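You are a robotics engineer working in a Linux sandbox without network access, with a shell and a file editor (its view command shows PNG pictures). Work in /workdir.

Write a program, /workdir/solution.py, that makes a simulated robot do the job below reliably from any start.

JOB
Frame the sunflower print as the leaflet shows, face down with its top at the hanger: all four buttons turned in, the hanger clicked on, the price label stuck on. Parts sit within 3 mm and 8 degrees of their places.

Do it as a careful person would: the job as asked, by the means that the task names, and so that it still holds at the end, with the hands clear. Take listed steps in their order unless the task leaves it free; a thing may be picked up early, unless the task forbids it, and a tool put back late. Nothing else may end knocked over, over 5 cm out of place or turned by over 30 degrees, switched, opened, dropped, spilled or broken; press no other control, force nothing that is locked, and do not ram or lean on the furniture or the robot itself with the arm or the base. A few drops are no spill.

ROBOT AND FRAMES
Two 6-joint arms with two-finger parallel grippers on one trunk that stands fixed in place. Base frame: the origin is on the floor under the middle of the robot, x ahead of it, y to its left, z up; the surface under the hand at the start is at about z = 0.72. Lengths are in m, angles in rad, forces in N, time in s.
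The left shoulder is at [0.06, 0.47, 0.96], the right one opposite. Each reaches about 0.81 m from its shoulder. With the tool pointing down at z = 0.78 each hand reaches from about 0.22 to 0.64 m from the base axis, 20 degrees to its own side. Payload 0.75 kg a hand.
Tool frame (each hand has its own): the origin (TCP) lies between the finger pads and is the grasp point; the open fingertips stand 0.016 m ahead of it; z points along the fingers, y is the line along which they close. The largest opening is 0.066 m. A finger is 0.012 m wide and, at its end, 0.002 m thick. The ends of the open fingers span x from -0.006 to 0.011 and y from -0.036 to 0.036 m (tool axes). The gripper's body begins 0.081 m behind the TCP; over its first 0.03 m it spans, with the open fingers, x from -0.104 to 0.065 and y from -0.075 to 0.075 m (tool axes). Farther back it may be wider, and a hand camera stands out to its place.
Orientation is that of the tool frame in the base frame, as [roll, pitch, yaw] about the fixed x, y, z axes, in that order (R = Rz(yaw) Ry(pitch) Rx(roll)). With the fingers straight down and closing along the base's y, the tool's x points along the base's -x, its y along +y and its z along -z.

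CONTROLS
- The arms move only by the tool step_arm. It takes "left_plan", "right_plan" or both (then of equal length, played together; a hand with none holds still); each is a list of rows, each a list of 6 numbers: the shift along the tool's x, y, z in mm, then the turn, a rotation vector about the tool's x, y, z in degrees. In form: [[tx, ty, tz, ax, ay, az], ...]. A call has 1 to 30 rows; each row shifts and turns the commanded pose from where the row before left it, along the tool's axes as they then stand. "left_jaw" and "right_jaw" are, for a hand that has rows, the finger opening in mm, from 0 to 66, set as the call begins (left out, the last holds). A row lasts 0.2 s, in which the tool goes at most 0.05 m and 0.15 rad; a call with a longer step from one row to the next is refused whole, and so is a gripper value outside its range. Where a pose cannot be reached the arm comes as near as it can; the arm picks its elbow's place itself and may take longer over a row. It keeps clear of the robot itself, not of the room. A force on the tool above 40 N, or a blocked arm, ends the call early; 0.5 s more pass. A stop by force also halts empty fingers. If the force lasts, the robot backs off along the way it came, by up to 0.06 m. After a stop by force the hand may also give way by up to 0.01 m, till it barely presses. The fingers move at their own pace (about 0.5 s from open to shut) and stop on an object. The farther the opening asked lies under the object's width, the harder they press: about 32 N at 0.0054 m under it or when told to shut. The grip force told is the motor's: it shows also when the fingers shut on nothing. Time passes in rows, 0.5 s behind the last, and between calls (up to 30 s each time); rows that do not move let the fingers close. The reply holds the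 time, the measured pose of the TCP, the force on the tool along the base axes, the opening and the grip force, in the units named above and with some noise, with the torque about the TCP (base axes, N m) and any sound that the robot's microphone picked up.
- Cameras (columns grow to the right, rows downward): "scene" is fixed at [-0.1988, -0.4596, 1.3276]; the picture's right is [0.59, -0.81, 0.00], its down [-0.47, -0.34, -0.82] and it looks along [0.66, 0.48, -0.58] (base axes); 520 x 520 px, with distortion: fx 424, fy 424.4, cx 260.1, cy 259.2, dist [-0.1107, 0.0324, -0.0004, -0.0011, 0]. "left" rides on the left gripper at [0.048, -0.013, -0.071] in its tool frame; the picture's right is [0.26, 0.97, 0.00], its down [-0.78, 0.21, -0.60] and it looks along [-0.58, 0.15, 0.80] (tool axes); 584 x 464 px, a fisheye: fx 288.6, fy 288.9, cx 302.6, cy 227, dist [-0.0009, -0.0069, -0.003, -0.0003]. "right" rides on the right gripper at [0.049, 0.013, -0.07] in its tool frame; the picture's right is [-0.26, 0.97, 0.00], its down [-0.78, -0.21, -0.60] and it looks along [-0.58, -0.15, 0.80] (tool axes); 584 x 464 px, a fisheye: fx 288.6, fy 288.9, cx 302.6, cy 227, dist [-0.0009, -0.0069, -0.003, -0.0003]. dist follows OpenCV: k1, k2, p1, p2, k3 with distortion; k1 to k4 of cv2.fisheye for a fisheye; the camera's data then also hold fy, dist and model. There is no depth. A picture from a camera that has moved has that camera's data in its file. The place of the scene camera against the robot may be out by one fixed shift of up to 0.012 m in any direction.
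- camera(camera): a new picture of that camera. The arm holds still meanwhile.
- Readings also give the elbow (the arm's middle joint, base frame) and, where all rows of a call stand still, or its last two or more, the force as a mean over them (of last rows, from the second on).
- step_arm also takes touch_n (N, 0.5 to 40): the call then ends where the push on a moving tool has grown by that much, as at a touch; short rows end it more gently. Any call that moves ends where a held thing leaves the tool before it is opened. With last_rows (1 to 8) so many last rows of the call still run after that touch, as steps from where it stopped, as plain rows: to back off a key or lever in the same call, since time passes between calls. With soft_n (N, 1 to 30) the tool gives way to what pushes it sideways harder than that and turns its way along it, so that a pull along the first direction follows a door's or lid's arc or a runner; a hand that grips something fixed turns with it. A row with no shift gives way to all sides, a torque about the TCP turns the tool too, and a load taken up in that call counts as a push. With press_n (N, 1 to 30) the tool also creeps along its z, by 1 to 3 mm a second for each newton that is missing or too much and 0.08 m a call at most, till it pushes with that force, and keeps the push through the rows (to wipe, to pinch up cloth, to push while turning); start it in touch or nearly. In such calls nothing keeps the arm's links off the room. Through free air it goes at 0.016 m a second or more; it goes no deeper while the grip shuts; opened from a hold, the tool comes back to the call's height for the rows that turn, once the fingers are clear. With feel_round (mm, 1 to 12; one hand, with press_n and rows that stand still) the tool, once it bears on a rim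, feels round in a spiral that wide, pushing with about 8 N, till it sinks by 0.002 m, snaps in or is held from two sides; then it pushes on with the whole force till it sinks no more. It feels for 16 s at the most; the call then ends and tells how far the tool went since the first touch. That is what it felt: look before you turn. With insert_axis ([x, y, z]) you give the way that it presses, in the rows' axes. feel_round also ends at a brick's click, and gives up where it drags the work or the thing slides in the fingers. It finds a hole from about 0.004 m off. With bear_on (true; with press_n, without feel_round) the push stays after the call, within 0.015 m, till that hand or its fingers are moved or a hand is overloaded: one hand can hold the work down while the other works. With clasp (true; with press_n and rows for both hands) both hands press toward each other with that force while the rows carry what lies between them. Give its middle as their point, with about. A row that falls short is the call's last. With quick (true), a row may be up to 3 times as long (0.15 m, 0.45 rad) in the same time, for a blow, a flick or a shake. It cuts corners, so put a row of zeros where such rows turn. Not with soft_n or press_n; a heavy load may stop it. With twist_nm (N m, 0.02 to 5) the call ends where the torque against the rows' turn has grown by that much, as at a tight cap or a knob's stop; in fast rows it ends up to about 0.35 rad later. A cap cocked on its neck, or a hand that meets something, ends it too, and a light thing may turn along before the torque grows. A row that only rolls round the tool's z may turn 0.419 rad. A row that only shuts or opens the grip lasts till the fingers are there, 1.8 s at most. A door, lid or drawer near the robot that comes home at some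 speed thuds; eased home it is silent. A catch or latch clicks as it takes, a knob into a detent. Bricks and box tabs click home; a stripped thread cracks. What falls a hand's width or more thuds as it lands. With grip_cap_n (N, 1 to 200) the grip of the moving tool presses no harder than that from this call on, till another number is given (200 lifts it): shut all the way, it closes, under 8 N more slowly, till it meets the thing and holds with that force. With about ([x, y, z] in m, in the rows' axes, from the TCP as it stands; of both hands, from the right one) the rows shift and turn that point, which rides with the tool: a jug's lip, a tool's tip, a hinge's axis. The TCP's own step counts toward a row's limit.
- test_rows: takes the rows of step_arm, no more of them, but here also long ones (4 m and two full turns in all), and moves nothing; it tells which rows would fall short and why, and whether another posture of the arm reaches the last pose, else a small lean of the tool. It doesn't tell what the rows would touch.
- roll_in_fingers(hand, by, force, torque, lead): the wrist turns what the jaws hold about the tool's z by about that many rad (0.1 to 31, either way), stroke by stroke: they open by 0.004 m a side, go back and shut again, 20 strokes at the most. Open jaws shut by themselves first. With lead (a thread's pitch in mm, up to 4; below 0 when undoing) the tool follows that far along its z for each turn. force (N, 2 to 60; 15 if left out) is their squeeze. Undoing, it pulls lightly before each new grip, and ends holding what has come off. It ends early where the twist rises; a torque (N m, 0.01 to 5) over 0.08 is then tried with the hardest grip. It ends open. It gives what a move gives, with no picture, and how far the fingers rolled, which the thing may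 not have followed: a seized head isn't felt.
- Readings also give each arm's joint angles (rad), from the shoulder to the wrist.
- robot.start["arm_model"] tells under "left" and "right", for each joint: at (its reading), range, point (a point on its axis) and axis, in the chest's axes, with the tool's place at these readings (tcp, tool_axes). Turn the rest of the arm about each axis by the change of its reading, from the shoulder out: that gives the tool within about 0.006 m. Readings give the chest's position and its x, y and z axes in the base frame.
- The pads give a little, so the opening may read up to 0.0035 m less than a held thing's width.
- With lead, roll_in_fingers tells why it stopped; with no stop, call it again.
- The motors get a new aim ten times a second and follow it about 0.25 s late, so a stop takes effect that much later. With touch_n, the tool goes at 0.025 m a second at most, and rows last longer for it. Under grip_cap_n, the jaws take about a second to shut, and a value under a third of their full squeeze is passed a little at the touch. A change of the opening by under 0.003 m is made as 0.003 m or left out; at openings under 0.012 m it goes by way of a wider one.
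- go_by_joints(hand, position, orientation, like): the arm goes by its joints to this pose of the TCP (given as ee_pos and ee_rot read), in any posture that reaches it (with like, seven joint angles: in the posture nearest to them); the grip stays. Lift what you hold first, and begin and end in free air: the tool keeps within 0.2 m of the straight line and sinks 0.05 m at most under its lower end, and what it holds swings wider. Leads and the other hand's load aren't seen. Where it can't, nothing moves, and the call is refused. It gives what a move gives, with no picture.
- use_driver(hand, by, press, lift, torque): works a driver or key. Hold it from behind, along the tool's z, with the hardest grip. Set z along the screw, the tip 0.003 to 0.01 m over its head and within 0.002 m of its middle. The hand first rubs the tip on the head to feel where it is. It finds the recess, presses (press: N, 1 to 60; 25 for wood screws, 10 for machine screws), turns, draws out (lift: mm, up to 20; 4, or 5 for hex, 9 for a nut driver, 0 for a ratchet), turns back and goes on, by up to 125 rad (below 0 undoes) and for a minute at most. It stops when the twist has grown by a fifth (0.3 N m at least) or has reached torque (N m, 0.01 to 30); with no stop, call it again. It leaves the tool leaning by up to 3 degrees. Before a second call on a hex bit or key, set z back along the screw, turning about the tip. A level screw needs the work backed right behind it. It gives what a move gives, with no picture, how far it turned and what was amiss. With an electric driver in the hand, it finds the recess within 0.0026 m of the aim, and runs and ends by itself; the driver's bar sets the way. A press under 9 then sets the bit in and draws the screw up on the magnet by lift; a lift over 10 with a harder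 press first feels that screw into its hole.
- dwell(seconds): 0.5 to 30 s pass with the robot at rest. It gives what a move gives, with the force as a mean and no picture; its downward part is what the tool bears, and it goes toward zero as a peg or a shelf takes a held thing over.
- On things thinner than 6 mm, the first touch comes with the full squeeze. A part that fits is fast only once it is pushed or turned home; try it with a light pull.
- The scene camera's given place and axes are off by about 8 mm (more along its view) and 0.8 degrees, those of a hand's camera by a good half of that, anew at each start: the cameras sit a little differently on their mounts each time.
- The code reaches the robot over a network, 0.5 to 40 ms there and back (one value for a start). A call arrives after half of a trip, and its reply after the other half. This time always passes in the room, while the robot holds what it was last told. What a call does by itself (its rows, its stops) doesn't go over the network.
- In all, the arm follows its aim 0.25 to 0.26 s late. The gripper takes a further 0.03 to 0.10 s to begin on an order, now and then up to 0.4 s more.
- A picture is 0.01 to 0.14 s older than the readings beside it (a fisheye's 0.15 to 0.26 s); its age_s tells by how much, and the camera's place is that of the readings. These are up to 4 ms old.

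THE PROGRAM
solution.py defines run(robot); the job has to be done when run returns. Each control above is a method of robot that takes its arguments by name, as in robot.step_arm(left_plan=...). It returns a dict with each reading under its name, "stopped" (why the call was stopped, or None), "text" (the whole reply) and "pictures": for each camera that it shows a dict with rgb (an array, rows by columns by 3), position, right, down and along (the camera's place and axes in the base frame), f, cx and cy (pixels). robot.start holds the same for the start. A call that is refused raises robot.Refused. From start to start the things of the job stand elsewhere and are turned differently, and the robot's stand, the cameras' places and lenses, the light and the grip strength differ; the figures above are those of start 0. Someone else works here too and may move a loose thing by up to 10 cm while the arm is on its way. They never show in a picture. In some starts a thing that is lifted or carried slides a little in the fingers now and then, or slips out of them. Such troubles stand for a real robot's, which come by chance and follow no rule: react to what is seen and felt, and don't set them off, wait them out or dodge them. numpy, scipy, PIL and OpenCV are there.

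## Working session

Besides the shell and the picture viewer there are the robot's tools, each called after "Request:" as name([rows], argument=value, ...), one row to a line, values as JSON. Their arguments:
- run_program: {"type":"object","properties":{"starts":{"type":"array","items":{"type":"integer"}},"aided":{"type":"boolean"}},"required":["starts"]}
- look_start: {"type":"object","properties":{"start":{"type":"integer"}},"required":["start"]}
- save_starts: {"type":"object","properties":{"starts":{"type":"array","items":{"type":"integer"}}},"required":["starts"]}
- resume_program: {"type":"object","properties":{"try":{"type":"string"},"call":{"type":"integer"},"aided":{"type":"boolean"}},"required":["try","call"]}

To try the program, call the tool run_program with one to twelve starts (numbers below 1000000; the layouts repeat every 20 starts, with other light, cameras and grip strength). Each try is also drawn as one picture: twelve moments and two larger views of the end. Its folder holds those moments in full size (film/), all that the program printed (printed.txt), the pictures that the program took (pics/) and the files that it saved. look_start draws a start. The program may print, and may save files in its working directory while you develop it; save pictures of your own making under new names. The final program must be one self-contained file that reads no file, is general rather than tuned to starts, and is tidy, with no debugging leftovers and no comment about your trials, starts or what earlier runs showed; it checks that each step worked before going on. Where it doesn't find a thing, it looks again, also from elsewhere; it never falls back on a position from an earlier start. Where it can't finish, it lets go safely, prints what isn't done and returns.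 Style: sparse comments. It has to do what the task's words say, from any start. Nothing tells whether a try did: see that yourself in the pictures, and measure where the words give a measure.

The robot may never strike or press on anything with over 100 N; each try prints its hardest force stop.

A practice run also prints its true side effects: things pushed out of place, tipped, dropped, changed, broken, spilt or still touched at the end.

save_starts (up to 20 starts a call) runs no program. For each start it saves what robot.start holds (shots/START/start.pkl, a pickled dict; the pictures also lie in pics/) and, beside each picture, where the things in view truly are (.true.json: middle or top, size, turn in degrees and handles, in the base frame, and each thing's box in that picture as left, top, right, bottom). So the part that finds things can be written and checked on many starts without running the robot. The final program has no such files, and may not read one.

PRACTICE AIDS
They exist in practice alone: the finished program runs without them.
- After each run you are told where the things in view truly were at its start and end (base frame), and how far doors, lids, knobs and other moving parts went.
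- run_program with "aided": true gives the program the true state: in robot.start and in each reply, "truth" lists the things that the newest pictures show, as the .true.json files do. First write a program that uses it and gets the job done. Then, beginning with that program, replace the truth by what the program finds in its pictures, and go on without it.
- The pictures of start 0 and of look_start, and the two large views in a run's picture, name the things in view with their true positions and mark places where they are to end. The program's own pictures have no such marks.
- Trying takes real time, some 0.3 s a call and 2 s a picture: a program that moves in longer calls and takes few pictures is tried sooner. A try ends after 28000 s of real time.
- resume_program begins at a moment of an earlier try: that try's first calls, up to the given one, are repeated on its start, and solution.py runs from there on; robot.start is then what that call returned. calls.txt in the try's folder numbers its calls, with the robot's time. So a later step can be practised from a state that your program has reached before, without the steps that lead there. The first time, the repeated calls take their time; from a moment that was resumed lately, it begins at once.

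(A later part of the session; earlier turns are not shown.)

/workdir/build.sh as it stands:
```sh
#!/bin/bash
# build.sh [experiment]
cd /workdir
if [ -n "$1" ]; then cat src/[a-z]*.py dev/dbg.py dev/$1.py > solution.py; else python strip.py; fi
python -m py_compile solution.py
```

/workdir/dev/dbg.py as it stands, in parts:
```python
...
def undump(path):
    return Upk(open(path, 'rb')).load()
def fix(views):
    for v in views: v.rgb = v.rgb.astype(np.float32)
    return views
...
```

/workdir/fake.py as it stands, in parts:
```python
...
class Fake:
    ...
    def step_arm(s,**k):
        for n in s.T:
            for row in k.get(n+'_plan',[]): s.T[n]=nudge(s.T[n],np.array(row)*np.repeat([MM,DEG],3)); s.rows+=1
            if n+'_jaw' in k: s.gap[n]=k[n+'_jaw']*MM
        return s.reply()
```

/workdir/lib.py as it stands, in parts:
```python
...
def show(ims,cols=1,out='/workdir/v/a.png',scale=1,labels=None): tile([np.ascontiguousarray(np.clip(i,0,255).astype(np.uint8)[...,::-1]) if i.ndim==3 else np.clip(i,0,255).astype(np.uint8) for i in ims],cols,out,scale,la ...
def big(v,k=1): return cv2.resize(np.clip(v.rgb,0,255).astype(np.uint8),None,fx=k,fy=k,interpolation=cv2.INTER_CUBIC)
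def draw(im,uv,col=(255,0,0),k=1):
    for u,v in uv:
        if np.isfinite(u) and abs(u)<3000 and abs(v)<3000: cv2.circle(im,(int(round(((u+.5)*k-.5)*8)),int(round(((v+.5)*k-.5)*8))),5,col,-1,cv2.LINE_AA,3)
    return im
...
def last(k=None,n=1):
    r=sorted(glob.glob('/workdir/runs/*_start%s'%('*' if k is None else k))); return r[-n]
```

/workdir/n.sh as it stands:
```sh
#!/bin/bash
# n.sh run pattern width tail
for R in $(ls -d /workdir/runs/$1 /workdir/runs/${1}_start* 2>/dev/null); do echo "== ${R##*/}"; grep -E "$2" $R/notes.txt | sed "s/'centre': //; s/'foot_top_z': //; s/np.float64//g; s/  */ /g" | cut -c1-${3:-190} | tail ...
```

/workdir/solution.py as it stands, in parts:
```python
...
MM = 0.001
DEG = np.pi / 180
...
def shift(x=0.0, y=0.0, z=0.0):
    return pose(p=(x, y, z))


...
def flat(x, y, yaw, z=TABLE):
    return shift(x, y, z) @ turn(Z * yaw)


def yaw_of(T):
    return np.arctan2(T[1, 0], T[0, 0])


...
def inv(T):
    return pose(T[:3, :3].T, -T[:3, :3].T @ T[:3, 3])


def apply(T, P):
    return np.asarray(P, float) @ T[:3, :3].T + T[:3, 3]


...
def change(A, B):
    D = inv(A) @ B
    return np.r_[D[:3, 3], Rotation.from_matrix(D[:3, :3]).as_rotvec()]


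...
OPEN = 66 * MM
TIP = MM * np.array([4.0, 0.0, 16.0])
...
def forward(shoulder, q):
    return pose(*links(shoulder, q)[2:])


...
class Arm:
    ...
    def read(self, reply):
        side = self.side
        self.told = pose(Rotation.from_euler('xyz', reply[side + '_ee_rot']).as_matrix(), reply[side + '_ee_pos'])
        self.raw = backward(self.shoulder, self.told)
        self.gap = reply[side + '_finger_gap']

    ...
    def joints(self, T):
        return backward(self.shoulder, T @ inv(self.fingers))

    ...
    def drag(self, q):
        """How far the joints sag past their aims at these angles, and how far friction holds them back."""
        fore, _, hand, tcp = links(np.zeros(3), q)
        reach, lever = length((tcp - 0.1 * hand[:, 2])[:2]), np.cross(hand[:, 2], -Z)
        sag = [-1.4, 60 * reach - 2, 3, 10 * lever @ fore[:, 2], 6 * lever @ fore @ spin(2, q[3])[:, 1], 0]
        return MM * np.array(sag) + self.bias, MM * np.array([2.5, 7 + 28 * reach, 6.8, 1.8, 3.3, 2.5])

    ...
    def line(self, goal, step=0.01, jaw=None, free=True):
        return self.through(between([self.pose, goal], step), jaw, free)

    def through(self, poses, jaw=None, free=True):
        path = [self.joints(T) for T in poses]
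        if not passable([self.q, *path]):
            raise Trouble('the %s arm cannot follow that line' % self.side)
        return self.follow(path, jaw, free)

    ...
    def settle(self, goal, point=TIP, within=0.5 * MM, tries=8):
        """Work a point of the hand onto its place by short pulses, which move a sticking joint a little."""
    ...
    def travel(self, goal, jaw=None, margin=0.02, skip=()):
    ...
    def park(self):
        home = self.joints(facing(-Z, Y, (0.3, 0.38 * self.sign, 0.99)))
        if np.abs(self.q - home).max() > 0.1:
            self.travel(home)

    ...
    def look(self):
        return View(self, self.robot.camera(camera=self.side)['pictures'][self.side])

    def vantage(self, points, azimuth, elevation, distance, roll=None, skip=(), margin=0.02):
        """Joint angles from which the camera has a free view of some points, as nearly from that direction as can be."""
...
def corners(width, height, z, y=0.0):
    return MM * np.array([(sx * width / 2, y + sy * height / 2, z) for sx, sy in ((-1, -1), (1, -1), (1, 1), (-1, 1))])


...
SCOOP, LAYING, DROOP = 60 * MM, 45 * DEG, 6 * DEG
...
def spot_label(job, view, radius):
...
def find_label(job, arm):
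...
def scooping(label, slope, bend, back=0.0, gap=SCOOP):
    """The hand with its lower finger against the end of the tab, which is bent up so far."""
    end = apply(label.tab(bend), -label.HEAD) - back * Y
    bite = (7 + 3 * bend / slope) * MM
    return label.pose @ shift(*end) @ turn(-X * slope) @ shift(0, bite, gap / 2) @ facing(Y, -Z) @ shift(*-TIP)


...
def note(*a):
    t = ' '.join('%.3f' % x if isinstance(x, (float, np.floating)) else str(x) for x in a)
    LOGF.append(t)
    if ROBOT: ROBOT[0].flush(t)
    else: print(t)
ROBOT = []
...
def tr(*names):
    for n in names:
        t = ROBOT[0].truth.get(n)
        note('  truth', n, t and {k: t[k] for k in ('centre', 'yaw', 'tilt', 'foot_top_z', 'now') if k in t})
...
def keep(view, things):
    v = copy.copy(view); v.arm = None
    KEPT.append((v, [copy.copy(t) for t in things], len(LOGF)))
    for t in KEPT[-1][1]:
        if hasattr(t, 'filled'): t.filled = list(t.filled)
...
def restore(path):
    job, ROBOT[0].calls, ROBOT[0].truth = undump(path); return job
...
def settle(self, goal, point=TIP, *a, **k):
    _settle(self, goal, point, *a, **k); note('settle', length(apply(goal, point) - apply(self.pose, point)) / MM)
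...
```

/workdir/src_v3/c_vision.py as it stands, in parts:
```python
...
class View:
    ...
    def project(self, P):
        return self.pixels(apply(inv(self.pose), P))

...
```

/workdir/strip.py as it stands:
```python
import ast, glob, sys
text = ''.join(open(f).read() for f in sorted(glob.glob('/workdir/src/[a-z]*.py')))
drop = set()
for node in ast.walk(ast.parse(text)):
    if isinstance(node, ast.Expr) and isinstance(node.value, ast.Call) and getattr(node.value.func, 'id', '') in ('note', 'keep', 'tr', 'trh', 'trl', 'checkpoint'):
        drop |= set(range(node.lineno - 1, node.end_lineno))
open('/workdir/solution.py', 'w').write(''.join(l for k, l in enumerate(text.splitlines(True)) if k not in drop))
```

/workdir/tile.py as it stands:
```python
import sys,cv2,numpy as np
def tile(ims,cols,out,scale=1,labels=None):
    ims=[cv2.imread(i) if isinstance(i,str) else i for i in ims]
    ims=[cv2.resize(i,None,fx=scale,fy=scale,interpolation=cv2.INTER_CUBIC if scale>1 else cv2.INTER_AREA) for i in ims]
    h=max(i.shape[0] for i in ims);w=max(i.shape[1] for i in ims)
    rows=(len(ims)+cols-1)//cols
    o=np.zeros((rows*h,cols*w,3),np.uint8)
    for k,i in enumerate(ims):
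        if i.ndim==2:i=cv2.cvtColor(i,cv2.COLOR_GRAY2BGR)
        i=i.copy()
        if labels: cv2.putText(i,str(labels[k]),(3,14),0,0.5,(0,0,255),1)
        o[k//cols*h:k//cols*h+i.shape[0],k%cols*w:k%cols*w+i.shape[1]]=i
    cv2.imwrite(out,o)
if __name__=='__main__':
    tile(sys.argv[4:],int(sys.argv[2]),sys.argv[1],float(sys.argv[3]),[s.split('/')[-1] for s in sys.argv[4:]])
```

View /workdir/runs/065_start126/film.png

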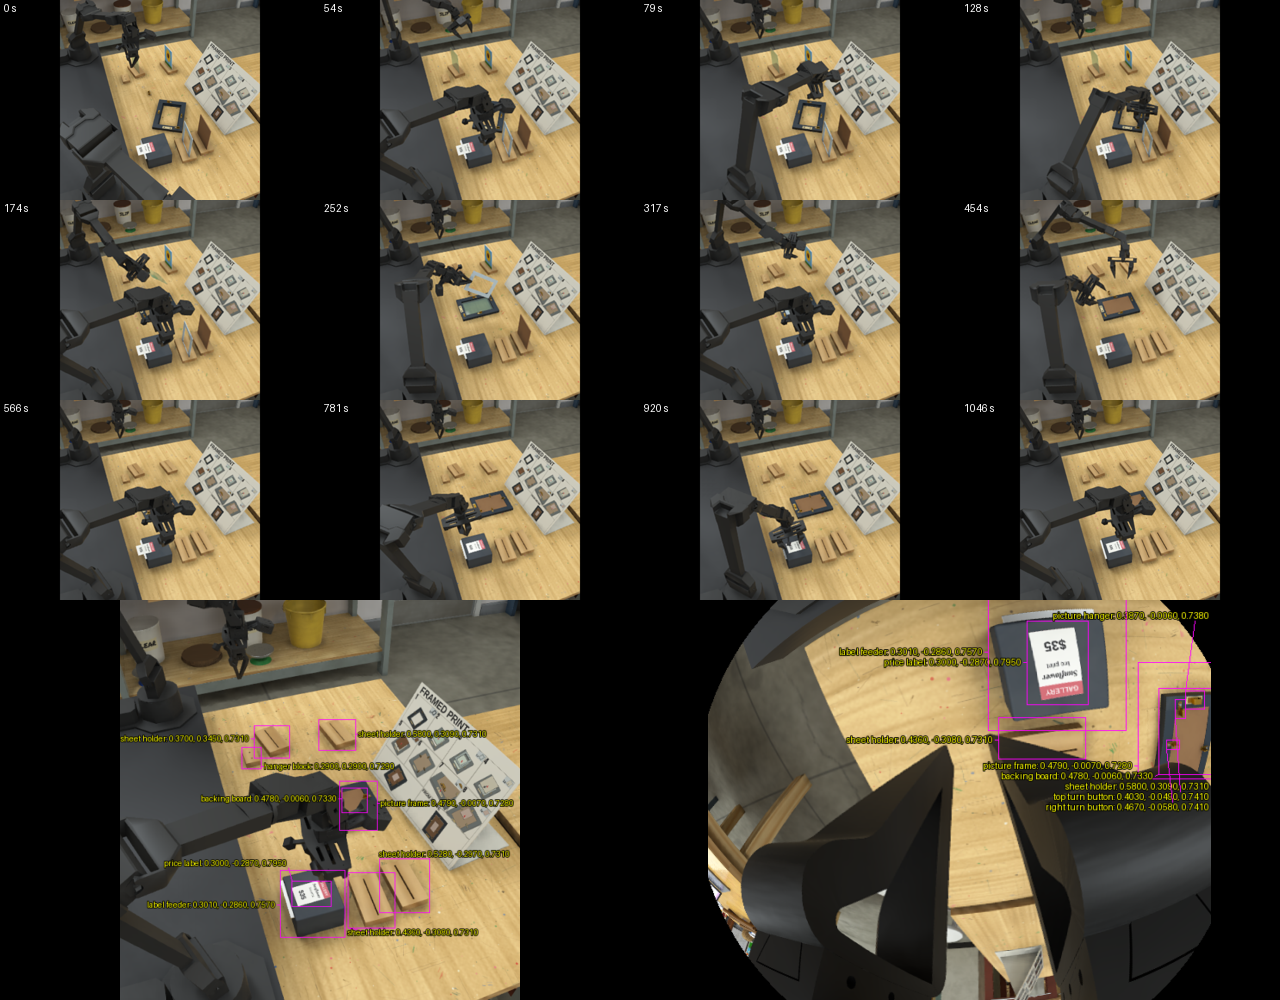

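```bash
cd /workdir && ./n.sh 065_start126 'label|scoop|settle|dumped step(19|20)' 200 400 | sed -n '1,200p' | awk -F'[[ ]' '$2>=354 && $2<=378'; ./n.sh 065_start123 'label|scoop|settle|dumped step(19|20)' 200 400 | awk -F'[[ ]' '$2>=393 && $2<=409'; grep -n "DECK" -r dev t*.py | head; ls dev
```

```text
[356 755s] dumped step19
[358 758s] label 0.843 1.000 [ 0.2589 -0.2856 0.7963] -91.461
[358 758s] truth price label {[0.255, -0.284, 0.795], 'yaw': -92.0, 'tilt': 0, [0.795, 0.796]}
[358 758s] scoop 0.218 82.000
[360 763s] label 0.830 1.000 [ 0.2594 -0.2857 0.7961] -91.465
[360 763s] truth price label {[0.255, -0.284, 0.795], 'yaw': -92.0, 'tilt': 0, [0.795, 0.796]}
[363 767s] settle 0.520
[364 772s] moved price label [0.255, -0.284, 0.795] -92.0 -> [0.275, -0.286, 0.809] -92.0 tilt 22
[365 773s] moved price label [0.275, -0.286, 0.809] -92.0 -> [0.3, -0.287, 0.795] -90.0 tilt 0
[370 782s] label gap 0.000
[370 782s] truth price label {[0.3, -0.287, 0.795], 'yaw': -90.0, 'tilt': 0, [0.795, 0.796]}
[370 782s] dumped label_taken
[375 797s] true in frame price label [ 280. -179. 75.] 0.000 0 [0.795, 0.796] [0.479, -0.007, 0.728] -90.000
[375 797s] TROUBLE set_label the price label is not seen in the hand 
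[394 777s] dumped step19
[396 780s] label 0.854 1.000 [ 0.3231 -0.2921 0.7963] -92.668
[396 780s] truth price label {[0.316, -0.295, 0.795], 'yaw': -93.0, 'tilt': 0, [0.795, 0.796]}
[396 780s] scoop 0.238 82.000
[398 785s] label 0.889 1.000 [ 0.3234 -0.2928 0.7961] -92.760
[398 785s] truth price label {[0.316, -0.295, 0.795], 'yaw': -93.0, 'tilt': 0, [0.795, 0.796]}
[402 790s] settle 0.739
[403 795s] moved price label [0.316, -0.295, 0.795] -93.0 -> [0.326, -0.295, 0.808] -93.0 tilt 0
[408 800s] moved price label [0.327, -0.295, 0.808] -93.0 -> [0.736, -0.351, 0.507] 158.0 tilt 91
[409 804s] moved price label [0.736, -0.351, 0.507] 158.0 -> [1.056, -0.479, 0.0] -112.0 tilt 180
[409 804s] label gap 0.000
[409 804s] truth price label {[1.056, -0.479, 0.0], 'yaw': -112.0, 'tilt': 180, [0.0, 0.001]}
[409 804s] dumped label_taken
base.py
cam.py
dbg.py
e1.py
e2.py
e3.py
e4.py
edge.py
from.py
full.py
r1.py
r10.py
r2.py
r3.py
r4.py
r5.py
r6.py
r7.py
r8.py
r9.py
s1.py
s10.py
s11.py
s12.py
s13.py
s14.py
s15.py
s16.py
s17.py
s2.py
s3.py
s4.py
s5.py
s6.py
s7.py
s8.py
s9.py
```

```bash
cd /workdir && cat dev/base.py | head -40; cat dev/s17.py | head -60; python - <<'E'
import pickle
s=pickle.load(open('/workdir/shots/%s/start.pkl'%sorted(__import__('os').listdir('/workdir/shots'))[0],'rb'))
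print([k for k in s]); print(s['text'][:1500])
E
```

```text
import time, pickle
import numpy as np, cv2
from scipy.spatial.transform import Rotation as Rot
np.set_printoptions(precision=4, suppress=True, linewidth=160)
def unit(v):
    v=np.asarray(v,float); return v/np.linalg.norm(v)
def pose(R=None,p=(0,0,0)):
    T=np.eye(4)
    if R is not None: T[:3,:3]=R
    T[:3,3]=p; return T
def rot(v): return Rot.from_rotvec(np.asarray(v,float)).as_matrix()
def rotvec(R): return Rot.from_matrix(R).as_rotvec()
def inv(T): return pose(T[:3,:3].T,-T[:3,:3].T@T[:3,3])
def frame_zy(z,y,p):
    z=unit(z); y=np.asarray(y,float); y=unit(y-z*(y@z)); return pose(np.c_[np.cross(y,z),y,z],p)
def frame_zx(z,x,p):
    z=unit(z); x=np.asarray(x,float); x=unit(x-z*(x@z)); return pose(np.c_[x,np.cross(z,x),z],p)
def between(A,B,s):
    return pose(A[:3,:3]@rot(s*rotvec(A[:3,:3].T@B[:3,:3])),A[:3,3]+s*(B[:3,3]-A[:3,3]))
L1,OFF,L2,L3=np.hypot(.3,.06),np.arctan2(.06,.3),.3,.2
LO=np.array([-3.054,-1.815,.035,-3.054,-1.832,-3.054]); HI=np.array([3.054,1.221,3.106,3.054,2.199,3.054])
def Rz(a): c,s=np.cos(a),np.sin(a); return np.array([[c,-s,0],[s,c,0],[0,0,1.]])
def Ry(a): c,s=np.cos(a),np.sin(a); return np.array([[c,0,s],[0,1.,0],[-s,0,c]])
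def Rx(a): c,s=np.cos(a),np.sin(a); return np.array([[1.,0,0],[0,c,-s],[0,s,c]])
def fk(S,q):
    A=Rz(q[0]); e=S+L1*A@[np.sin(q[1]+OFF),0,np.cos(q[1]+OFF)]
    B=A@Ry(q[1]+q[2]); w=e+L2*B[:,2]
    R=B@Rz(q[3])@Ry(q[4])@Rz(q[5])
    return pose(R,w+L3*R[:,2])
def ik_all(S,T,margin=0.05):
    w=T[:3,3]-L3*T[:3,2]-S
    d=np.linalg.norm(w); c=(d*d-L1*L1-L2*L2)/(2*L1*L2)
    if abs(c)>0.985: return []
    b=np.arccos(c); a1=np.arctan2(w[1],w[0])
    up=np.arctan2(np.hypot(w[0],w[1]),w[2])-np.arctan2(L2*np.sin(b),L1+L2*np.cos(b))
    q2=up-OFF; q4=b+OFF
    M=(Rz(a1)@Ry(q2+q4)).T@T[:3,:3]
    out=[]
    for s in (1,-1):
        q=np.array([a1,q2,q4,np.arctan2(s*M[1,2],s*M[0,2]),s*np.arccos(np.clip(M[2,2],-1,1)),np.arctan2(s*M[2,1],-s*M[2,0])])
@experiment
def run(robot):
    job = restore('/workdir/runs/041_start15/label_taken.pkl')
    arm = job.right
    for a in job.arms: a.sounds = ''
    lay_label(job, arm)
    checkpoint(job, 'label_laid')
    smooth_label(job, arm)
['stopped', 'text', 'time', 'left_ee_pos', 'left_ee_rot', 'left_ft_force', 'left_wrist_torque', 'left_finger_gap', 'left_grip_force', 'left_joint angles', 'left_elbow', 'right_ee_pos', 'right_ee_rot', 'right_ft_force', 'right_wrist_torque', 'right_finger_gap', 'right_grip_force', 'right_joint angles', 'right_elbow', 'chest position', 'chest axes', 'pictures', 'arm_model']
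time: 0.0
left_ee_pos: [0.2824, 0.065, 1.0467]
left_ee_rot: [3.129, -0.007, 3.14]
left_ft_force: [-0.1, -0.4, 0.0]
left_wrist_torque: [0.03, 0.02, 0.0]
left_finger_gap: 0.066
left_grip_force: 0.1
left_joint angles: [1.068, 0.379, 0.0, 1.094, 0.0, 1.682, 1.066]
left_elbow: [0.1398, 0.3242, 1.217]
right_ee_pos: [0.3498, -0.2943, 1.0628]
right_ee_rot: [-3.137, -0.007, -3.14]
right_ft_force: [0.4, -0.1, 0.2]
right_wrist_torque: [0.0, 0.02, -0.02]
right_finger_gap: 0.066
right_grip_force: 0.0
right_joint angles: [0.546, -0.061, 0.0, 1.635, 0.0, 1.578, 0.543]
right_elbow: [0.0951, -0.4489, 1.263]
chest position: [0.0001, -0.0, 0.96]
chest axes: [[1.0, 0.0, 0.0], [0.0, 1.0, 0.0], [0.0, 0.0, 1.0]]
```

```bash
cd /workdir && cat > dev/sc.py <<'E'
def snap(job, tag):
    v = job.left.look(); note('snap', tag, job.right.gap / MM, ROBOT[0].last['right_ft_force']); keep(v, [job.label]); tr('price label')
@experiment
def run(robot):
    job = restore('/workdir/runs/%s/step19.pkl' % RUN)
    arm, label = job.right, job.label
    arm.other.park()
    find_label(job, arm)
    slope = SLOPE_TRY * DEG
    arm.travel(arm.joints(shift(z=0.03) @ scooping(label, slope, 0, 6 * MM)), SCOOP, 0.008)
    spot_label(job, arm.look(), 0.015)
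    for s in range(50, 84, 6):
        T = forward(arm.shoulder, arm.joints(scooping(label, s * DEG, 0, 6 * MM)) - arm.offset)
        r = robot.test_rows(right_plan=[(change(arm.aim, T) / np.repeat([MM, DEG], 3)).tolist()])
        note('test', s, r['text'][:300].replace('\n', ' | '))
    job.left.travel(job.left.vantage(apply(label.pose, corners(10, 60, 5, -20)), yaw_of(label.pose) + np.pi, 8 * DEG, 0.13, margin=0.01), OPEN, 0.008)
    start, hold = scooping(label, slope, 0, 6 * MM), scooping(label, slope, slope, gap=0)
    arm.line(start, 0.005)
    arm.settle(start, TIP + Y * SCOOP / 2, MM)
    snap(job, 'start')
    arm.through([scooping(label, slope, 0, back * MM) for back in (4, 2, 0, -1)], free=False)
    snap(job, 'touch')
    bends = np.linspace(0, slope, 14)
    for part in (bends[:3], bends[3:6], bends[6:10], bends[10:]):
        arm.through([scooping(label, slope, bend, -MM) for bend in part], free=False)
        snap(job, 'bend %d' % (part[-1] / DEG))
    for gap in np.linspace(SCOOP, 0, 6)[1:]:
        arm.line(scooping(label, slope, slope, gap=gap), jaw=gap, free=False)
        snap(job, 'gap')
    arm.line(label.pose @ shift(0, 0.008, 0.025) @ inv(label.pose) @ hold, 0.005, free=False)
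    snap(job, 'peel')
    note('END')
E
./build.sh sc; echo "RUN, SLOPE_TRY = '065_start126', 82" >> solution.py
```

```text
(no output)
```

Request:
resume_program(try="065_start126", call=356, aided=true)

```text
start 126: the program ran to its end; ended at 796 s after 41 calls; force stops 0; side effects: framing label is still touched; picture: runs/066_start126/film.png
truly, at the start (base frame, m): picture frame middle [0.445, -0.083, 0.728], turned -29.0 degrees; glass pane middle [0.371, 0.345, 0.802], turned -79.0 degrees; window mat middle [0.439, -0.308, 0.802], turned -93.0 degrees; sunflower print middle [0.579, 0.309, 0.802], turned -83.0 degrees; backing board middle [0.527, -0.297, 0.802], turned -91.0 degrees; price label middle [0.255, -0.284, 0.795], turned -92.0 degrees; picture hanger middle [0.394, 0.122, 0.725], turned -97.0 degrees; left turn button middle [0.393, -0.051, 0.741], turned to 0.0 degrees (shut 0.0, open 90.0); bottom turn button middle [0.469, 0.002, 0.741], turned to 0.0 degrees (shut 0.0, open 90.0); right turn button middle [0.497, -0.114, 0.741], turned to 0.0 degrees (shut 0.0, open 90.0); top turn button middle [0.449, -0.183, 0.741], turned to 0.0 degrees (shut 0.0, open 90.0); hanger block middle [0.29, 0.29, 0.729], turned -90.0 degrees; label feeder middle [0.3, -0.286, 0.757], turned -92.0 degrees
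truly, at the end (base frame, m): picture frame middle [0.479, -0.007, 0.728], turned -90.0 degrees; backing board middle [0.478, -0.006, 0.733], turned -90.0 degrees; price label middle [0.271, -0.284, 0.82], turned -92.0 degrees; picture hanger middle [0.387, -0.006, 0.738], turned 90.0 degrees; label feeder middle [0.3, -0.286, 0.757], turned -92.0 degrees; top turn button middle [0.403, -0.049, 0.741], turned to 90.0 degrees (shut 0.0, open 90.0); sheet holder middle [0.436, -0.308, 0.731], turned -93.0 degrees; right turn button middle [0.467, -0.058, 0.741], turned to 90.0 degrees (shut 0.0, open 90.0); sheet holder middle [0.528, -0.297, 0.731], turned -90.0 degrees; left turn button middle [0.491, 0.044, 0.741], turned to 90.0 degrees (shut 0.0, open 90.0); bottom turn button middle [0.555, 0.003, 0.741], turned to 90.0 degrees (shut 0.0, open 90.0)
truly, parts that move: left turn button turns from 0 (shut) to 90 (open) degrees: 0 at the start, 0 to 90 on the way, 90 at the end; bottom turn button turns from 0 (shut) to 90 (open) degrees: 0 at the start, 0 to 90 on the way, 90 at the end; right turn button turns from 0 (shut) to 90 (open) degrees: 0 at the start, 0 to 90 on the way, 90 at the end; top turn button turns from 0 (shut) to 90 (open) degrees: 0 at the start, 0 to 90 on the way, 90 at the end
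```

```bash
cd /workdir && ./n.sh 066_start126 '.' 260; cat > t48.py <<'E'
from lib import *
import sys
run=glob.glob('/workdir/runs/%s'%sys.argv[1])[0]
K=undump(run+'/kept.pkl'); ims=[]
first=int(sys.argv[2]) if len(sys.argv)>2 else 2
v0,t0,_=K[first]
c=v0.project(apply(t0[0].pose,np.array([[0,-0.015,0.012]])))[0]
for v,t,n in K[first:]:
    fix([v]); k=2.2
    im=big(v,k); x,y=(c*k).astype(int); ims.append(np.clip(255*(im[max(y-130,0):y+130,max(x-210,0):x+210]/255.)**0.7,0,255))
show(ims,3)
E
rm -f v/a.png; python t48.py 066_start126
```

```text
== 066_start126
[358 758s] label 0.846 0.993 [ 0.2589 -0.2853 0.7964] -91.471
[358 758s] truth price label {[0.255, -0.284, 0.795], 'yaw': -92.0, 'tilt': 0, [0.795, 0.796]}
[360 762s] label 0.837 1.000 [ 0.2594 -0.2854 0.7963] -91.462
[360 762s] truth price label {[0.255, -0.284, 0.795], 'yaw': -92.0, 'tilt': 0, [0.795, 0.796]}
[361 762s] test 50 right hand would fall short: row 1 (row 1: the arm would meet the robot's body; short by 0.012 m and 0.262 rad; no clear posture reaches the last pose from here; it does with the tool turned by [0.035, 0.524, 0.0] rad about the base axes)
[362 762s] test 56 right hand would fall short: row 1 (row 1: the arm would meet the robot's body; short by 0.011 m and 0.192 rad; no clear posture reaches the last pose from here; it does with the tool turned by [-0.279, 0.384, -0.209] rad about the base axes
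[363 762s] test 62 right hand would fall short: row 1 (row 1: the arm would meet the robot's body; short by 0.01 m and 0.105 rad; no clear posture reaches the last pose from here; it does with the tool turned by [0.017, 0.262, 0.0] rad about the base axes)
[364 762s] test 68 right hand would fall short: row 1 (row 1: the arm would meet the robot's body; short by 0.007 m and 0.052 rad; no clear posture reaches the last pose from here; it does with the tool turned by [-0.157, 0.192, -0.07] rad about the base axes)
[365 762s] test 74 every row is in reach
[366 762s] test 80 every row is in reach
[374 780s] settle 0.853
[375 780s] snap start 60.100 [-1.3, -1.5, 2.6]
[375 780s] truth price label {[0.255, -0.284, 0.795], 'yaw': -92.0, 'tilt': 0, [0.795, 0.796]}
[377 781s] snap touch 60.400 [-4.4, -2.2, -1.8]
[377 781s] truth price label {[0.255, -0.284, 0.795], 'yaw': -92.0, 'tilt': 0, [0.795, 0.796]}
[379 783s] snap bend 12 60.400 [-2.5, 1.1, -3.4]
[379 783s] truth price label {[0.255, -0.284, 0.797], 'yaw': -92.0, 'tilt': 0, [0.795, 0.8]}
[381 784s] snap bend 31 60.100 [2.3, 2.8, -1.2]
[381 784s] truth price label {[0.257, -0.284, 0.804], 'yaw': -92.0, 'tilt': 0, [0.795, 0.812]}
[383 786s] snap bend 56 60.100 [-0.1, 0.3, -2.3]
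[383 786s] truth price label {[0.261, -0.284, 0.807], 'yaw': -92.0, 'tilt': 0, [0.795, 0.818]}
[385 788s] snap bend 82 60.100 [2.0, 3.0, 0.4]
[385 788s] truth price label {[0.267, -0.285, 0.808], 'yaw': -92.0, 'tilt': 0, [0.795, 0.821]}
[387 789s] snap gap 47.900 [4.3, 3.2, -1.5]
[387 789s] truth price label {[0.267, -0.285, 0.808], 'yaw': -92.0, 'tilt': 0, [0.795, 0.821]}
[389 791s] snap gap 36.000 [3.3, 4.5, -1.2]
[389 791s] truth price label {[0.267, -0.285, 0.808], 'yaw': -92.0, 'tilt': 0, [0.795, 0.821]}
[391 792s] snap gap 24.100 [0.1, -1.3, -2.3]
[391 792s] truth price label {[0.267, -0.285, 0.808], 'yaw': -92.0, 'tilt': 0, [0.795, 0.821]}
[393 793s] snap gap 11.900 [-0.2, 0.0, -0.3]
[393 793s] truth price label {[0.267, -0.285, 0.808], 'yaw': -92.0, 'tilt': 0, [0.795, 0.821]}
[395 794s] snap gap 0.000 [2.1, -1.6, 0.9]
[395 794s] truth price label {[0.268, -0.285, 0.808], 'yaw': -92.0, 'tilt': 0, [0.795, 0.82]}
[396 796s] moved price label [0.268, -0.285, 0.808] -92.0 -> [0.271, -0.284, 0.82] -92.0 tilt 41
[397 796s] snap peel 0.000 [2.2, 2.5, -0.7]
[397 796s] truth price label {[0.271, -0.284, 0.82], 'yaw': -92.0, 'tilt': 41, [0.795, 0.845]}
[397 796s] END
[397 796s] dumped kept
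[397 796s] dumped lags
```

View /workdir/v/a.png

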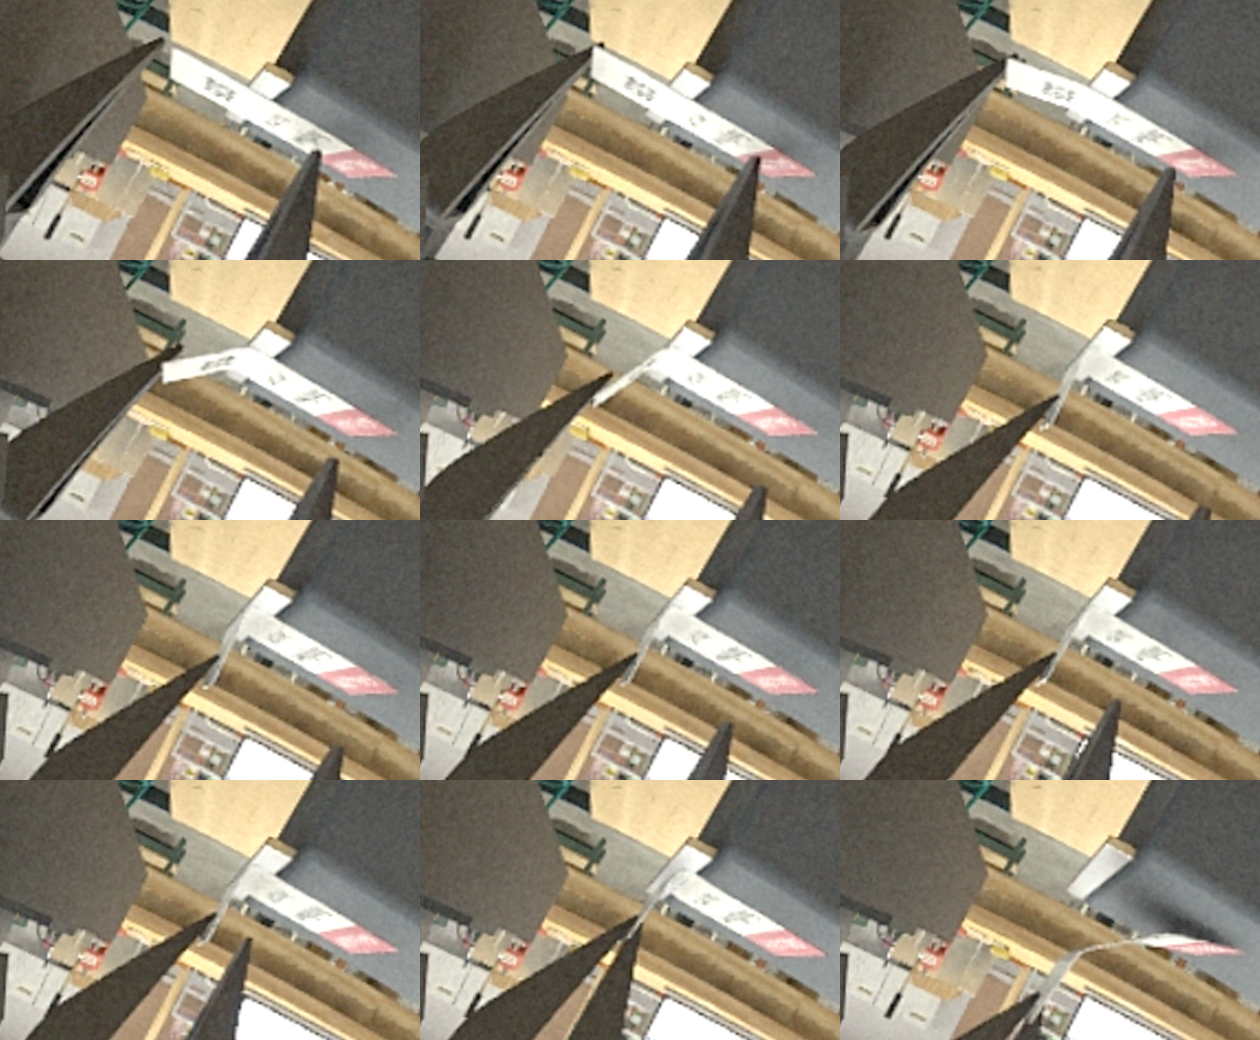

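```bash
cd /workdir && cat > dev/sc2.py <<'E'
def snap(job, tag):
    v = job.left.look(); note('snap', tag, job.right.gap / MM, ROBOT[0].last['right_ft_force']); keep(v, [job.label]); tr('price label')
@experiment
def run(robot):
    job = restore('/workdir/runs/%s/step19.pkl' % RUN)
    arm, label = job.right, job.label
    for a in job.arms: a.read(robot.start)
    label.pose = flat(*LABEL)
    note('hand in label', change(label.pose, arm.pose @ shift(*TIP + Y * arm.gap / 2)) / MM, change(scooping(label, 82 * DEG, 82 * DEG, gap=arm.gap), arm.pose) / MM)
    job.left.travel(job.left.vantage(apply(label.pose, corners(10, 60, 5, -20)), yaw_of(label.pose) + np.pi, 5 * DEG, 0.11, margin=0.01), OPEN, 0.008)
    snap(job, 'now')
    v = arm.look(); keep(v, [label])
    arm.aim = forward(arm.shoulder, arm.raw - arm.drag(arm.q)[0])
    robot.step_arm(right_plan=[[0] * 6] * 3, right_jaw=6)
    snap(job, '6')
    robot.step_arm(right_plan=[[0] * 6] * 3, right_jaw=0)
    snap(job, '0')
    note('END')
E
./build.sh sc2; echo "RUN, LABEL = '065_start123', (0.3234, -0.2928, -92.76*DEG, 0.7961)" >> solution.py; sed -n '400,410p' runs/065_start123/calls.txt | cut -c1-250;  ./n.sh 065_start123 'watch' 160 40
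```

```text
400 788.0 s step_arm
401 789.2 s step_arm
402 790.1 s step_arm
403 794.6 s step_arm
404 795.7 s step_arm
405 796.8 s step_arm
406 797.9 s step_arm
407 799.1 s step_arm
408 800.2 s step_arm
409 804.1 s step_arm
410 810.8 s step_arm
== 065_start123
[64 169s] watch [0.78 0.79] [ 0.4 -0.2 -1.3 7.2 12.9 1.3] at [-0.6 11.4 79.2] frame [405.4 1.6 720. ] -90.815
[72 176s] watch [0.81 0.74] [ 0.1 0.4 0. -0.2 0.3 -4.6] at [ 0. 4. 63.3] frame [405.7 1.5 720.3] -90.921
[75 178s] watch [0.8 0.77] [-0.4 0. 0. -0.2 0.4 -2.9] at [ 0.5 4.8 53.8] frame [405.3 1.8 720. ] -90.910
[78 182s] watch [0.8 0.88] [-0.9 0.5 0. -0.1 0.2 1. ] at [ 0.6 11. 45.3] frame [406.7 -0.1 720.4] -91.556
[104 258s] watch [0.98 0.91] [-1.5 -1.2 1. -2.1 -8.9 -5.4] at [-2.3 11.7 79.1] frame [406. -2.1 720.4] -90.963
[111 264s] watch [0.97 0.84] [-0.8 -0.2 -0. 0.2 -0.1 2.4] at [-0.4 4.9 63.2] frame [406. -1.6 720.6] -90.924
[115 266s] watch [0.95 0.82] [ 0.4 -0.2 -0. 0.3 -0. -0.4] at [-0.7 4.6 54. ] frame [406. -2. 720.6] -90.983
[118 270s] watch [0.97 0.92] [ 0.1 0.3 -0. 0.4 0.1 -0.9] at [-1. 9.7 49.1] frame [408.6 1.8 720.3] -90.248
[144 345s] watch [0.94 1. ] [ -5.1 -0.1 -0.9 10.4 -1.4 -87.1] at [-5.3 10.8 82.4] frame [406.4 2.7 720.5] -90.796
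[148 348s] watch [0.92 1. ] [ 0.3 0.3 0. -0.1 -0.1 0.4] at [ 0.5 4.9 63.1] frame [406.2 2.7 720.1] -90.765
[156 354s] watch [0.89 1. ] [-0.1 -0.3 -0. 0.3 -0.3 -1.8] at [ 0.6 4.9 54.2] frame [406.4 3. 720.1] -90.741
[159 358s] watch [0.9 1. ] [ 0.3 -0. -0. 0.4 -0.2 -0.2] at [ 0.8 9.9 48.6] frame [409.2 0. 719.9] -91.072
[190 436s] watch [1. 0.76] [ 3.6 -6.8 0.5 -9. -17.5 70.2] at [ 4.8 16.5 79.9] frame [407.4 -0.7 720.2] -90.621
[200 444s] watch [0.99 0.73] [-0.2 -1.1 0.1 -0.3 -0.2 -0.2] at [-0.3 5.8 63.3] frame [407.4 -0.2 720.4] -90.565
[205 448s] watch [0.96 0.91] [ 0.6 -2.4 -0.1 0.7 0.2 6.3] at [ 0.5 6.8 55.2] frame [407.6 -0.2 720.9] -90.679
[208 451s] watch [0.96 0.72] [ 0.1 0.7 -0. 0.7 -0.1 -4.4] at [-2. 9.9 51.9] frame [411.1 3.2 720.7] -90.018
[338 708s] watch [0.86 0.96] [ 0.2 2.1 1.1 -55.4 6.6 -2.5] at [ 0.3 -93.5 47.9] frame [483.3 -7.7 720.2] -90.007
[351 720s] watch [0.81 0.96] [ 0.2 -0. -0.2 -41.9 0.6 2.4] at [ -0.2 -91.2 27. ] frame [483.5 -7.4 720.7] -89.974
[362 728s] watch [0.85 0.89] [-0. -0.2 0.2 0.1 -5.3 -2.7] at [ -0.1 -91.9 24.7] frame [483.5 -7.7 720.5] -90.009
[374 738s] watch [0.84 0.95] [ 0.1 0.1 -0. -10.2 -2. 0.8] at [ 0.7 -91.3 19. ] frame [483.2 -7.6 719.8] -90.034
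[414 820s] watch [0.95 0.24] [ -0.6 6. -0. 18.8 0.1 -364.5] at [-2.8 18.4 66. ] frame [483.4 -8.7 720.8] -90.087
```

Request:
resume_program(try="065_start123", call=407, aided=true)

```text
start 123: the program ran to its end; ended at 812 s after 8 calls; force stops 0; side effects: framing label is still touched; picture: runs/067_start123/film.png
truly, at the start (base frame, m): picture frame middle [0.437, 0.022, 0.728], turned -121.0 degrees; glass pane middle [0.461, 0.318, 0.802], turned -76.0 degrees; window mat middle [0.485, -0.331, 0.802], turned -99.0 degrees; sunflower print middle [0.61, 0.33, 0.802], turned -85.0 degrees; backing board middle [0.601, -0.265, 0.802], turned -89.0 degrees; price label middle [0.316, -0.295, 0.795], turned -93.0 degrees; picture hanger middle [0.308, 0.197, 0.725], turned -143.0 degrees; label feeder middle [0.361, -0.297, 0.757], turned -93.0 degrees; top turn button middle [0.337, 0.023, 0.741], turned to 0.0 degrees (shut 0.0, open 90.0); right turn button middle [0.404, -0.028, 0.741], turned to 0.0 degrees (shut 0.0, open 90.0); left turn button middle [0.47, 0.073, 0.741], turned to 0.0 degrees (shut 0.0, open 90.0); sheet holder middle [0.483, -0.331, 0.731], turned -99.0 degrees; hanger block middle [0.34, 0.29, 0.729], turned -90.0 degrees; sheet holder middle [0.601, -0.265, 0.731], turned -89.0 degrees; sheet holder middle [0.462, 0.318, 0.731], turned -76.0 degrees; framing leaflet middle [0.763, -0.096, 0.853], turned -93.0 degrees
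truly, at the end (base frame, m): picture frame middle [0.476, -0.011, 0.728], turned -91.0 degrees; backing board middle [0.476, -0.01, 0.733], turned -91.0 degrees; price label middle [0.331, -0.295, 0.808], turned -94.0 degrees; picture hanger middle [0.384, -0.009, 0.738], turned 89.0 degrees; label feeder middle [0.361, -0.297, 0.757], turned -93.0 degrees; sheet holder middle [0.482, -0.331, 0.731], turned -100.0 degrees; sheet holder middle [0.6, -0.265, 0.731], turned -89.0 degrees
truly, parts that move: top turn button turns from 0 (shut) to 90 (open) degrees: 0 at the start, 0 to 90 on the way, 90 at the end; right turn button turns from 0 (shut) to 90 (open) degrees: 0 at the start, 0 to 90 on the way, 90 at the end; left turn button turns from 0 (shut) to 90 (open) degrees: 0 at the start, 0 to 90 on the way, 90 at the end
```

```bash
cd /workdir && ./n.sh 067_start123 '.' 260; rm -f v/a.png; python - <<'E'
from lib import *
K=undump('/workdir/runs/067_start123/kept.pkl'); ims=[]
for v,t,n in K:
    fix([v]); k=4
    c=v.project(apply(t[0].pose,np.array([[0,-0.012,0.014]])))[0]
    im=big(v,k); x,y=(c*k).astype(int); ims.append(np.clip(255*(im[max(y-220,0):y+220,max(x-300,0):x+300]/255.)**0.6,0,255))
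show(ims,2)
E
```

```text
== 067_start123
[394 799s] hand in label [ -0.496 -13.8081 14.5294 -3002.5835 -3.6722 3.5029] [-0.4699 -0.7276 0.4238 -0.6213 -2.4922 -2.2718]
[395 806s] moved price label [0.316, -0.295, 0.795] -93.0 -> [0.327, -0.295, 0.808] -93.0 tilt 0
[397 810s] snap now 12.200 [1.0, 1.2, -2.1]
[397 810s] truth price label {[0.326, -0.295, 0.808], 'yaw': -93.0, 'tilt': 0, [0.795, 0.821]}
[400 811s] snap 6 12.200 [0.1, 0.1, -2.3]
[400 811s] truth price label {[0.328, -0.295, 0.808], 'yaw': -93.0, 'tilt': 0, [0.795, 0.821]}
[402 812s] snap 0 12.200 [0.7, 2.8, 0.5]
[402 812s] truth price label {[0.331, -0.295, 0.808], 'yaw': -94.0, 'tilt': 2, [0.795, 0.821]}
[402 812s] END
[402 812s] dumped kept
[402 812s] dumped lags
```

View /workdir/v/a.png

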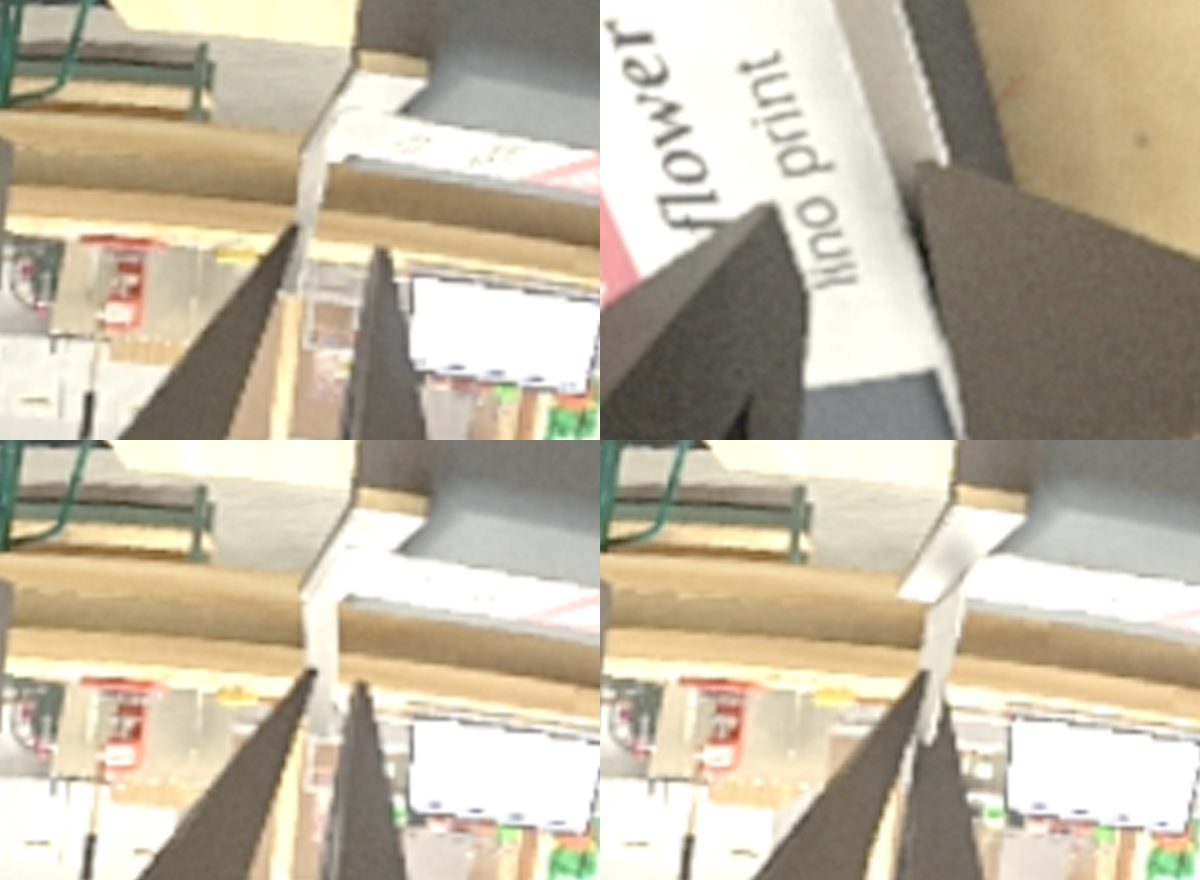

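```bash
cd /workdir && python t47.py; rm -f v/a.png; python - <<'E'
from lib import *
K=undump('/workdir/runs/066_start126/kept.pkl'); ims=[]
for v,t,n in (K[0],K[1],K[2],K[-1]):
    fix([v]); k=1.1
    im=np.clip(255*(big(v,k)/255.)**0.55,0,255).astype(np.uint8)
    P=np.array([(0.182,y,0.842) for y in np.arange(-0.7,0.7,0.01)])
    C=apply(inv(v.pose),P); draw(im,v.project(P[C[:,2]>0]),(255,0,0),k)
    ims.append(im)
show(ims,2)
E
```

```text
 0 [0.278, -0.319, -69] 74 (0.04 j4   6) 72 (0.04 j4   9) 80 (0.36 j4   1) 74 (0.03 j5  13) 82 (0.57 j2  -3)
 1 [0.26, -0.308, -59.0] 82 (0.17 j4   0) 72 (0.09 j4   0) 82 (0.34 j4  -6) 76 (0.08 j5  11) 82 (0.51 j2 -23)
 2 [0.322, -0.341, -110.0] 56 (0.37 j4   4) 58 (0.06 j4   0) 50 (0.55 j2   3) 76 (0.03 j4  17) 50 (0.72 j1   8)
 3 [0.316, -0.295, -93.0] 56 (0.27 j4   2) 80 (0.04 j4  29) 56 (0.54 j2   2) 58 (0.12 j2   0) 54 (0.73 j2   0)
 4 [0.318, -0.276, -122.0] 50 (0.67 j4   0) 60 (0.29 j4   3) 50 (0.71 j1   6) 82 (-0.18 j4  15) 50 (0.56 j1  20)
 5 [0.318, -0.303, -124.0] 50 (0.61 j2   2) 60 (0.27 j4   3) 50 (0.75 j1   8) 82 (-0.15 j4  15) 50 (0.60 j1  25)
 6 [0.255, -0.284, -92.0] 82 (0.27 j4  -1) 82 (0.00 j4  -2) 82 (0.56 j4  -1) 82 (0.13 j4  -8) 82 (0.78 j1  -4)
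 7 [0.31, -0.364, -81.0] 74 (0.04 j4  24) 72 (0.03 j4  21) 62 (0.27 j2   0) 56 (0.09 j2   1) 66 (0.45 j2   2)
 8 [0.297, -0.316, -103.0] 60 (0.32 j4   1) 82 (0.01 j4  17) 58 (0.54 j2   1) 78 (0.06 j4   5) 58 (0.74 j2   0)
 9 [0.307, -0.269, -114.0] 56 (0.53 j4   0) 62 (0.19 j4   1) 54 (0.77 j1   2) 82 (-0.10 j4   9) 50 (0.60 j1   2)
10 [0.284, -0.335, -74.0] 74 (0.04 j4   6) 74 (0.05 j4  11) 68 (0.30 j4   0) 76 (0.10 j5  16) 82 (0.57 j2   0)
11 [0.269, -0.266, -93.0] 70 (0.26 j4   1) 82 (0.02 j4   2) 74 (0.58 j4   1) 82 (0.10 j4  -1) 78 (0.75 j1   0)
12 [0.324, -0.27, -100.0] 54 (0.40 j4   0) 52 (0.18 j4   0) 52 (0.69 j4   0) 80 (0.06 j4  28) 50 (0.66 j1   2)
13 [0.297, -0.309, -60.0] 76 (0.07 j4  19) 54 (0.10 j2   0) 68 (0.20 j4   1) 54 (0.20 j2   3) 82 (0.57 j4  -2)
14 [0.35, -0.265, -121.0] 50 (0.66 j4  16) 50 (0.43 j4   7) 50 (0.66 j1  29) 52 (0.30 j4   0) 50 (0.51 j1  50)
15 [0.326, -0.27, -111.0] 50 (0.56 j4   1) 52 (0.31 j4   0) 50 (0.75 j1   6) 60 (0.06 j4   1) 50 (0.60 j1  13)
16 [0.294, -0.341, -66.0] 76 (0.05 j4  18) 68 (0.06 j5  15) 68 (0.21 j4   1) 54 (0.13 j2   2) 78 (0.47 j2   1)
17 [0.249, -0.332, -90.0] 82 (0.21 j4  -1) 82 (0.04 j4  -7) 82 (0.46 j2  -7) 82 (0.13 j2 -11) 82 (0.62 j2 -11)
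18 [0.313, -0.345, -106.0] 56 (0.31 j2   2) 82 (0.03 j4  25) 54 (0.49 j2   2) 76 (0.07 j5  12) 50 (0.68 j2   0)
19 [0.264, -0.357, -92.0] 76 (0.13 j4   1) 82 (0.07 j4   2) 80 (0.42 j2   0) 82 (0.15 j2  -1) 82 (0.58 j2  -1)
```

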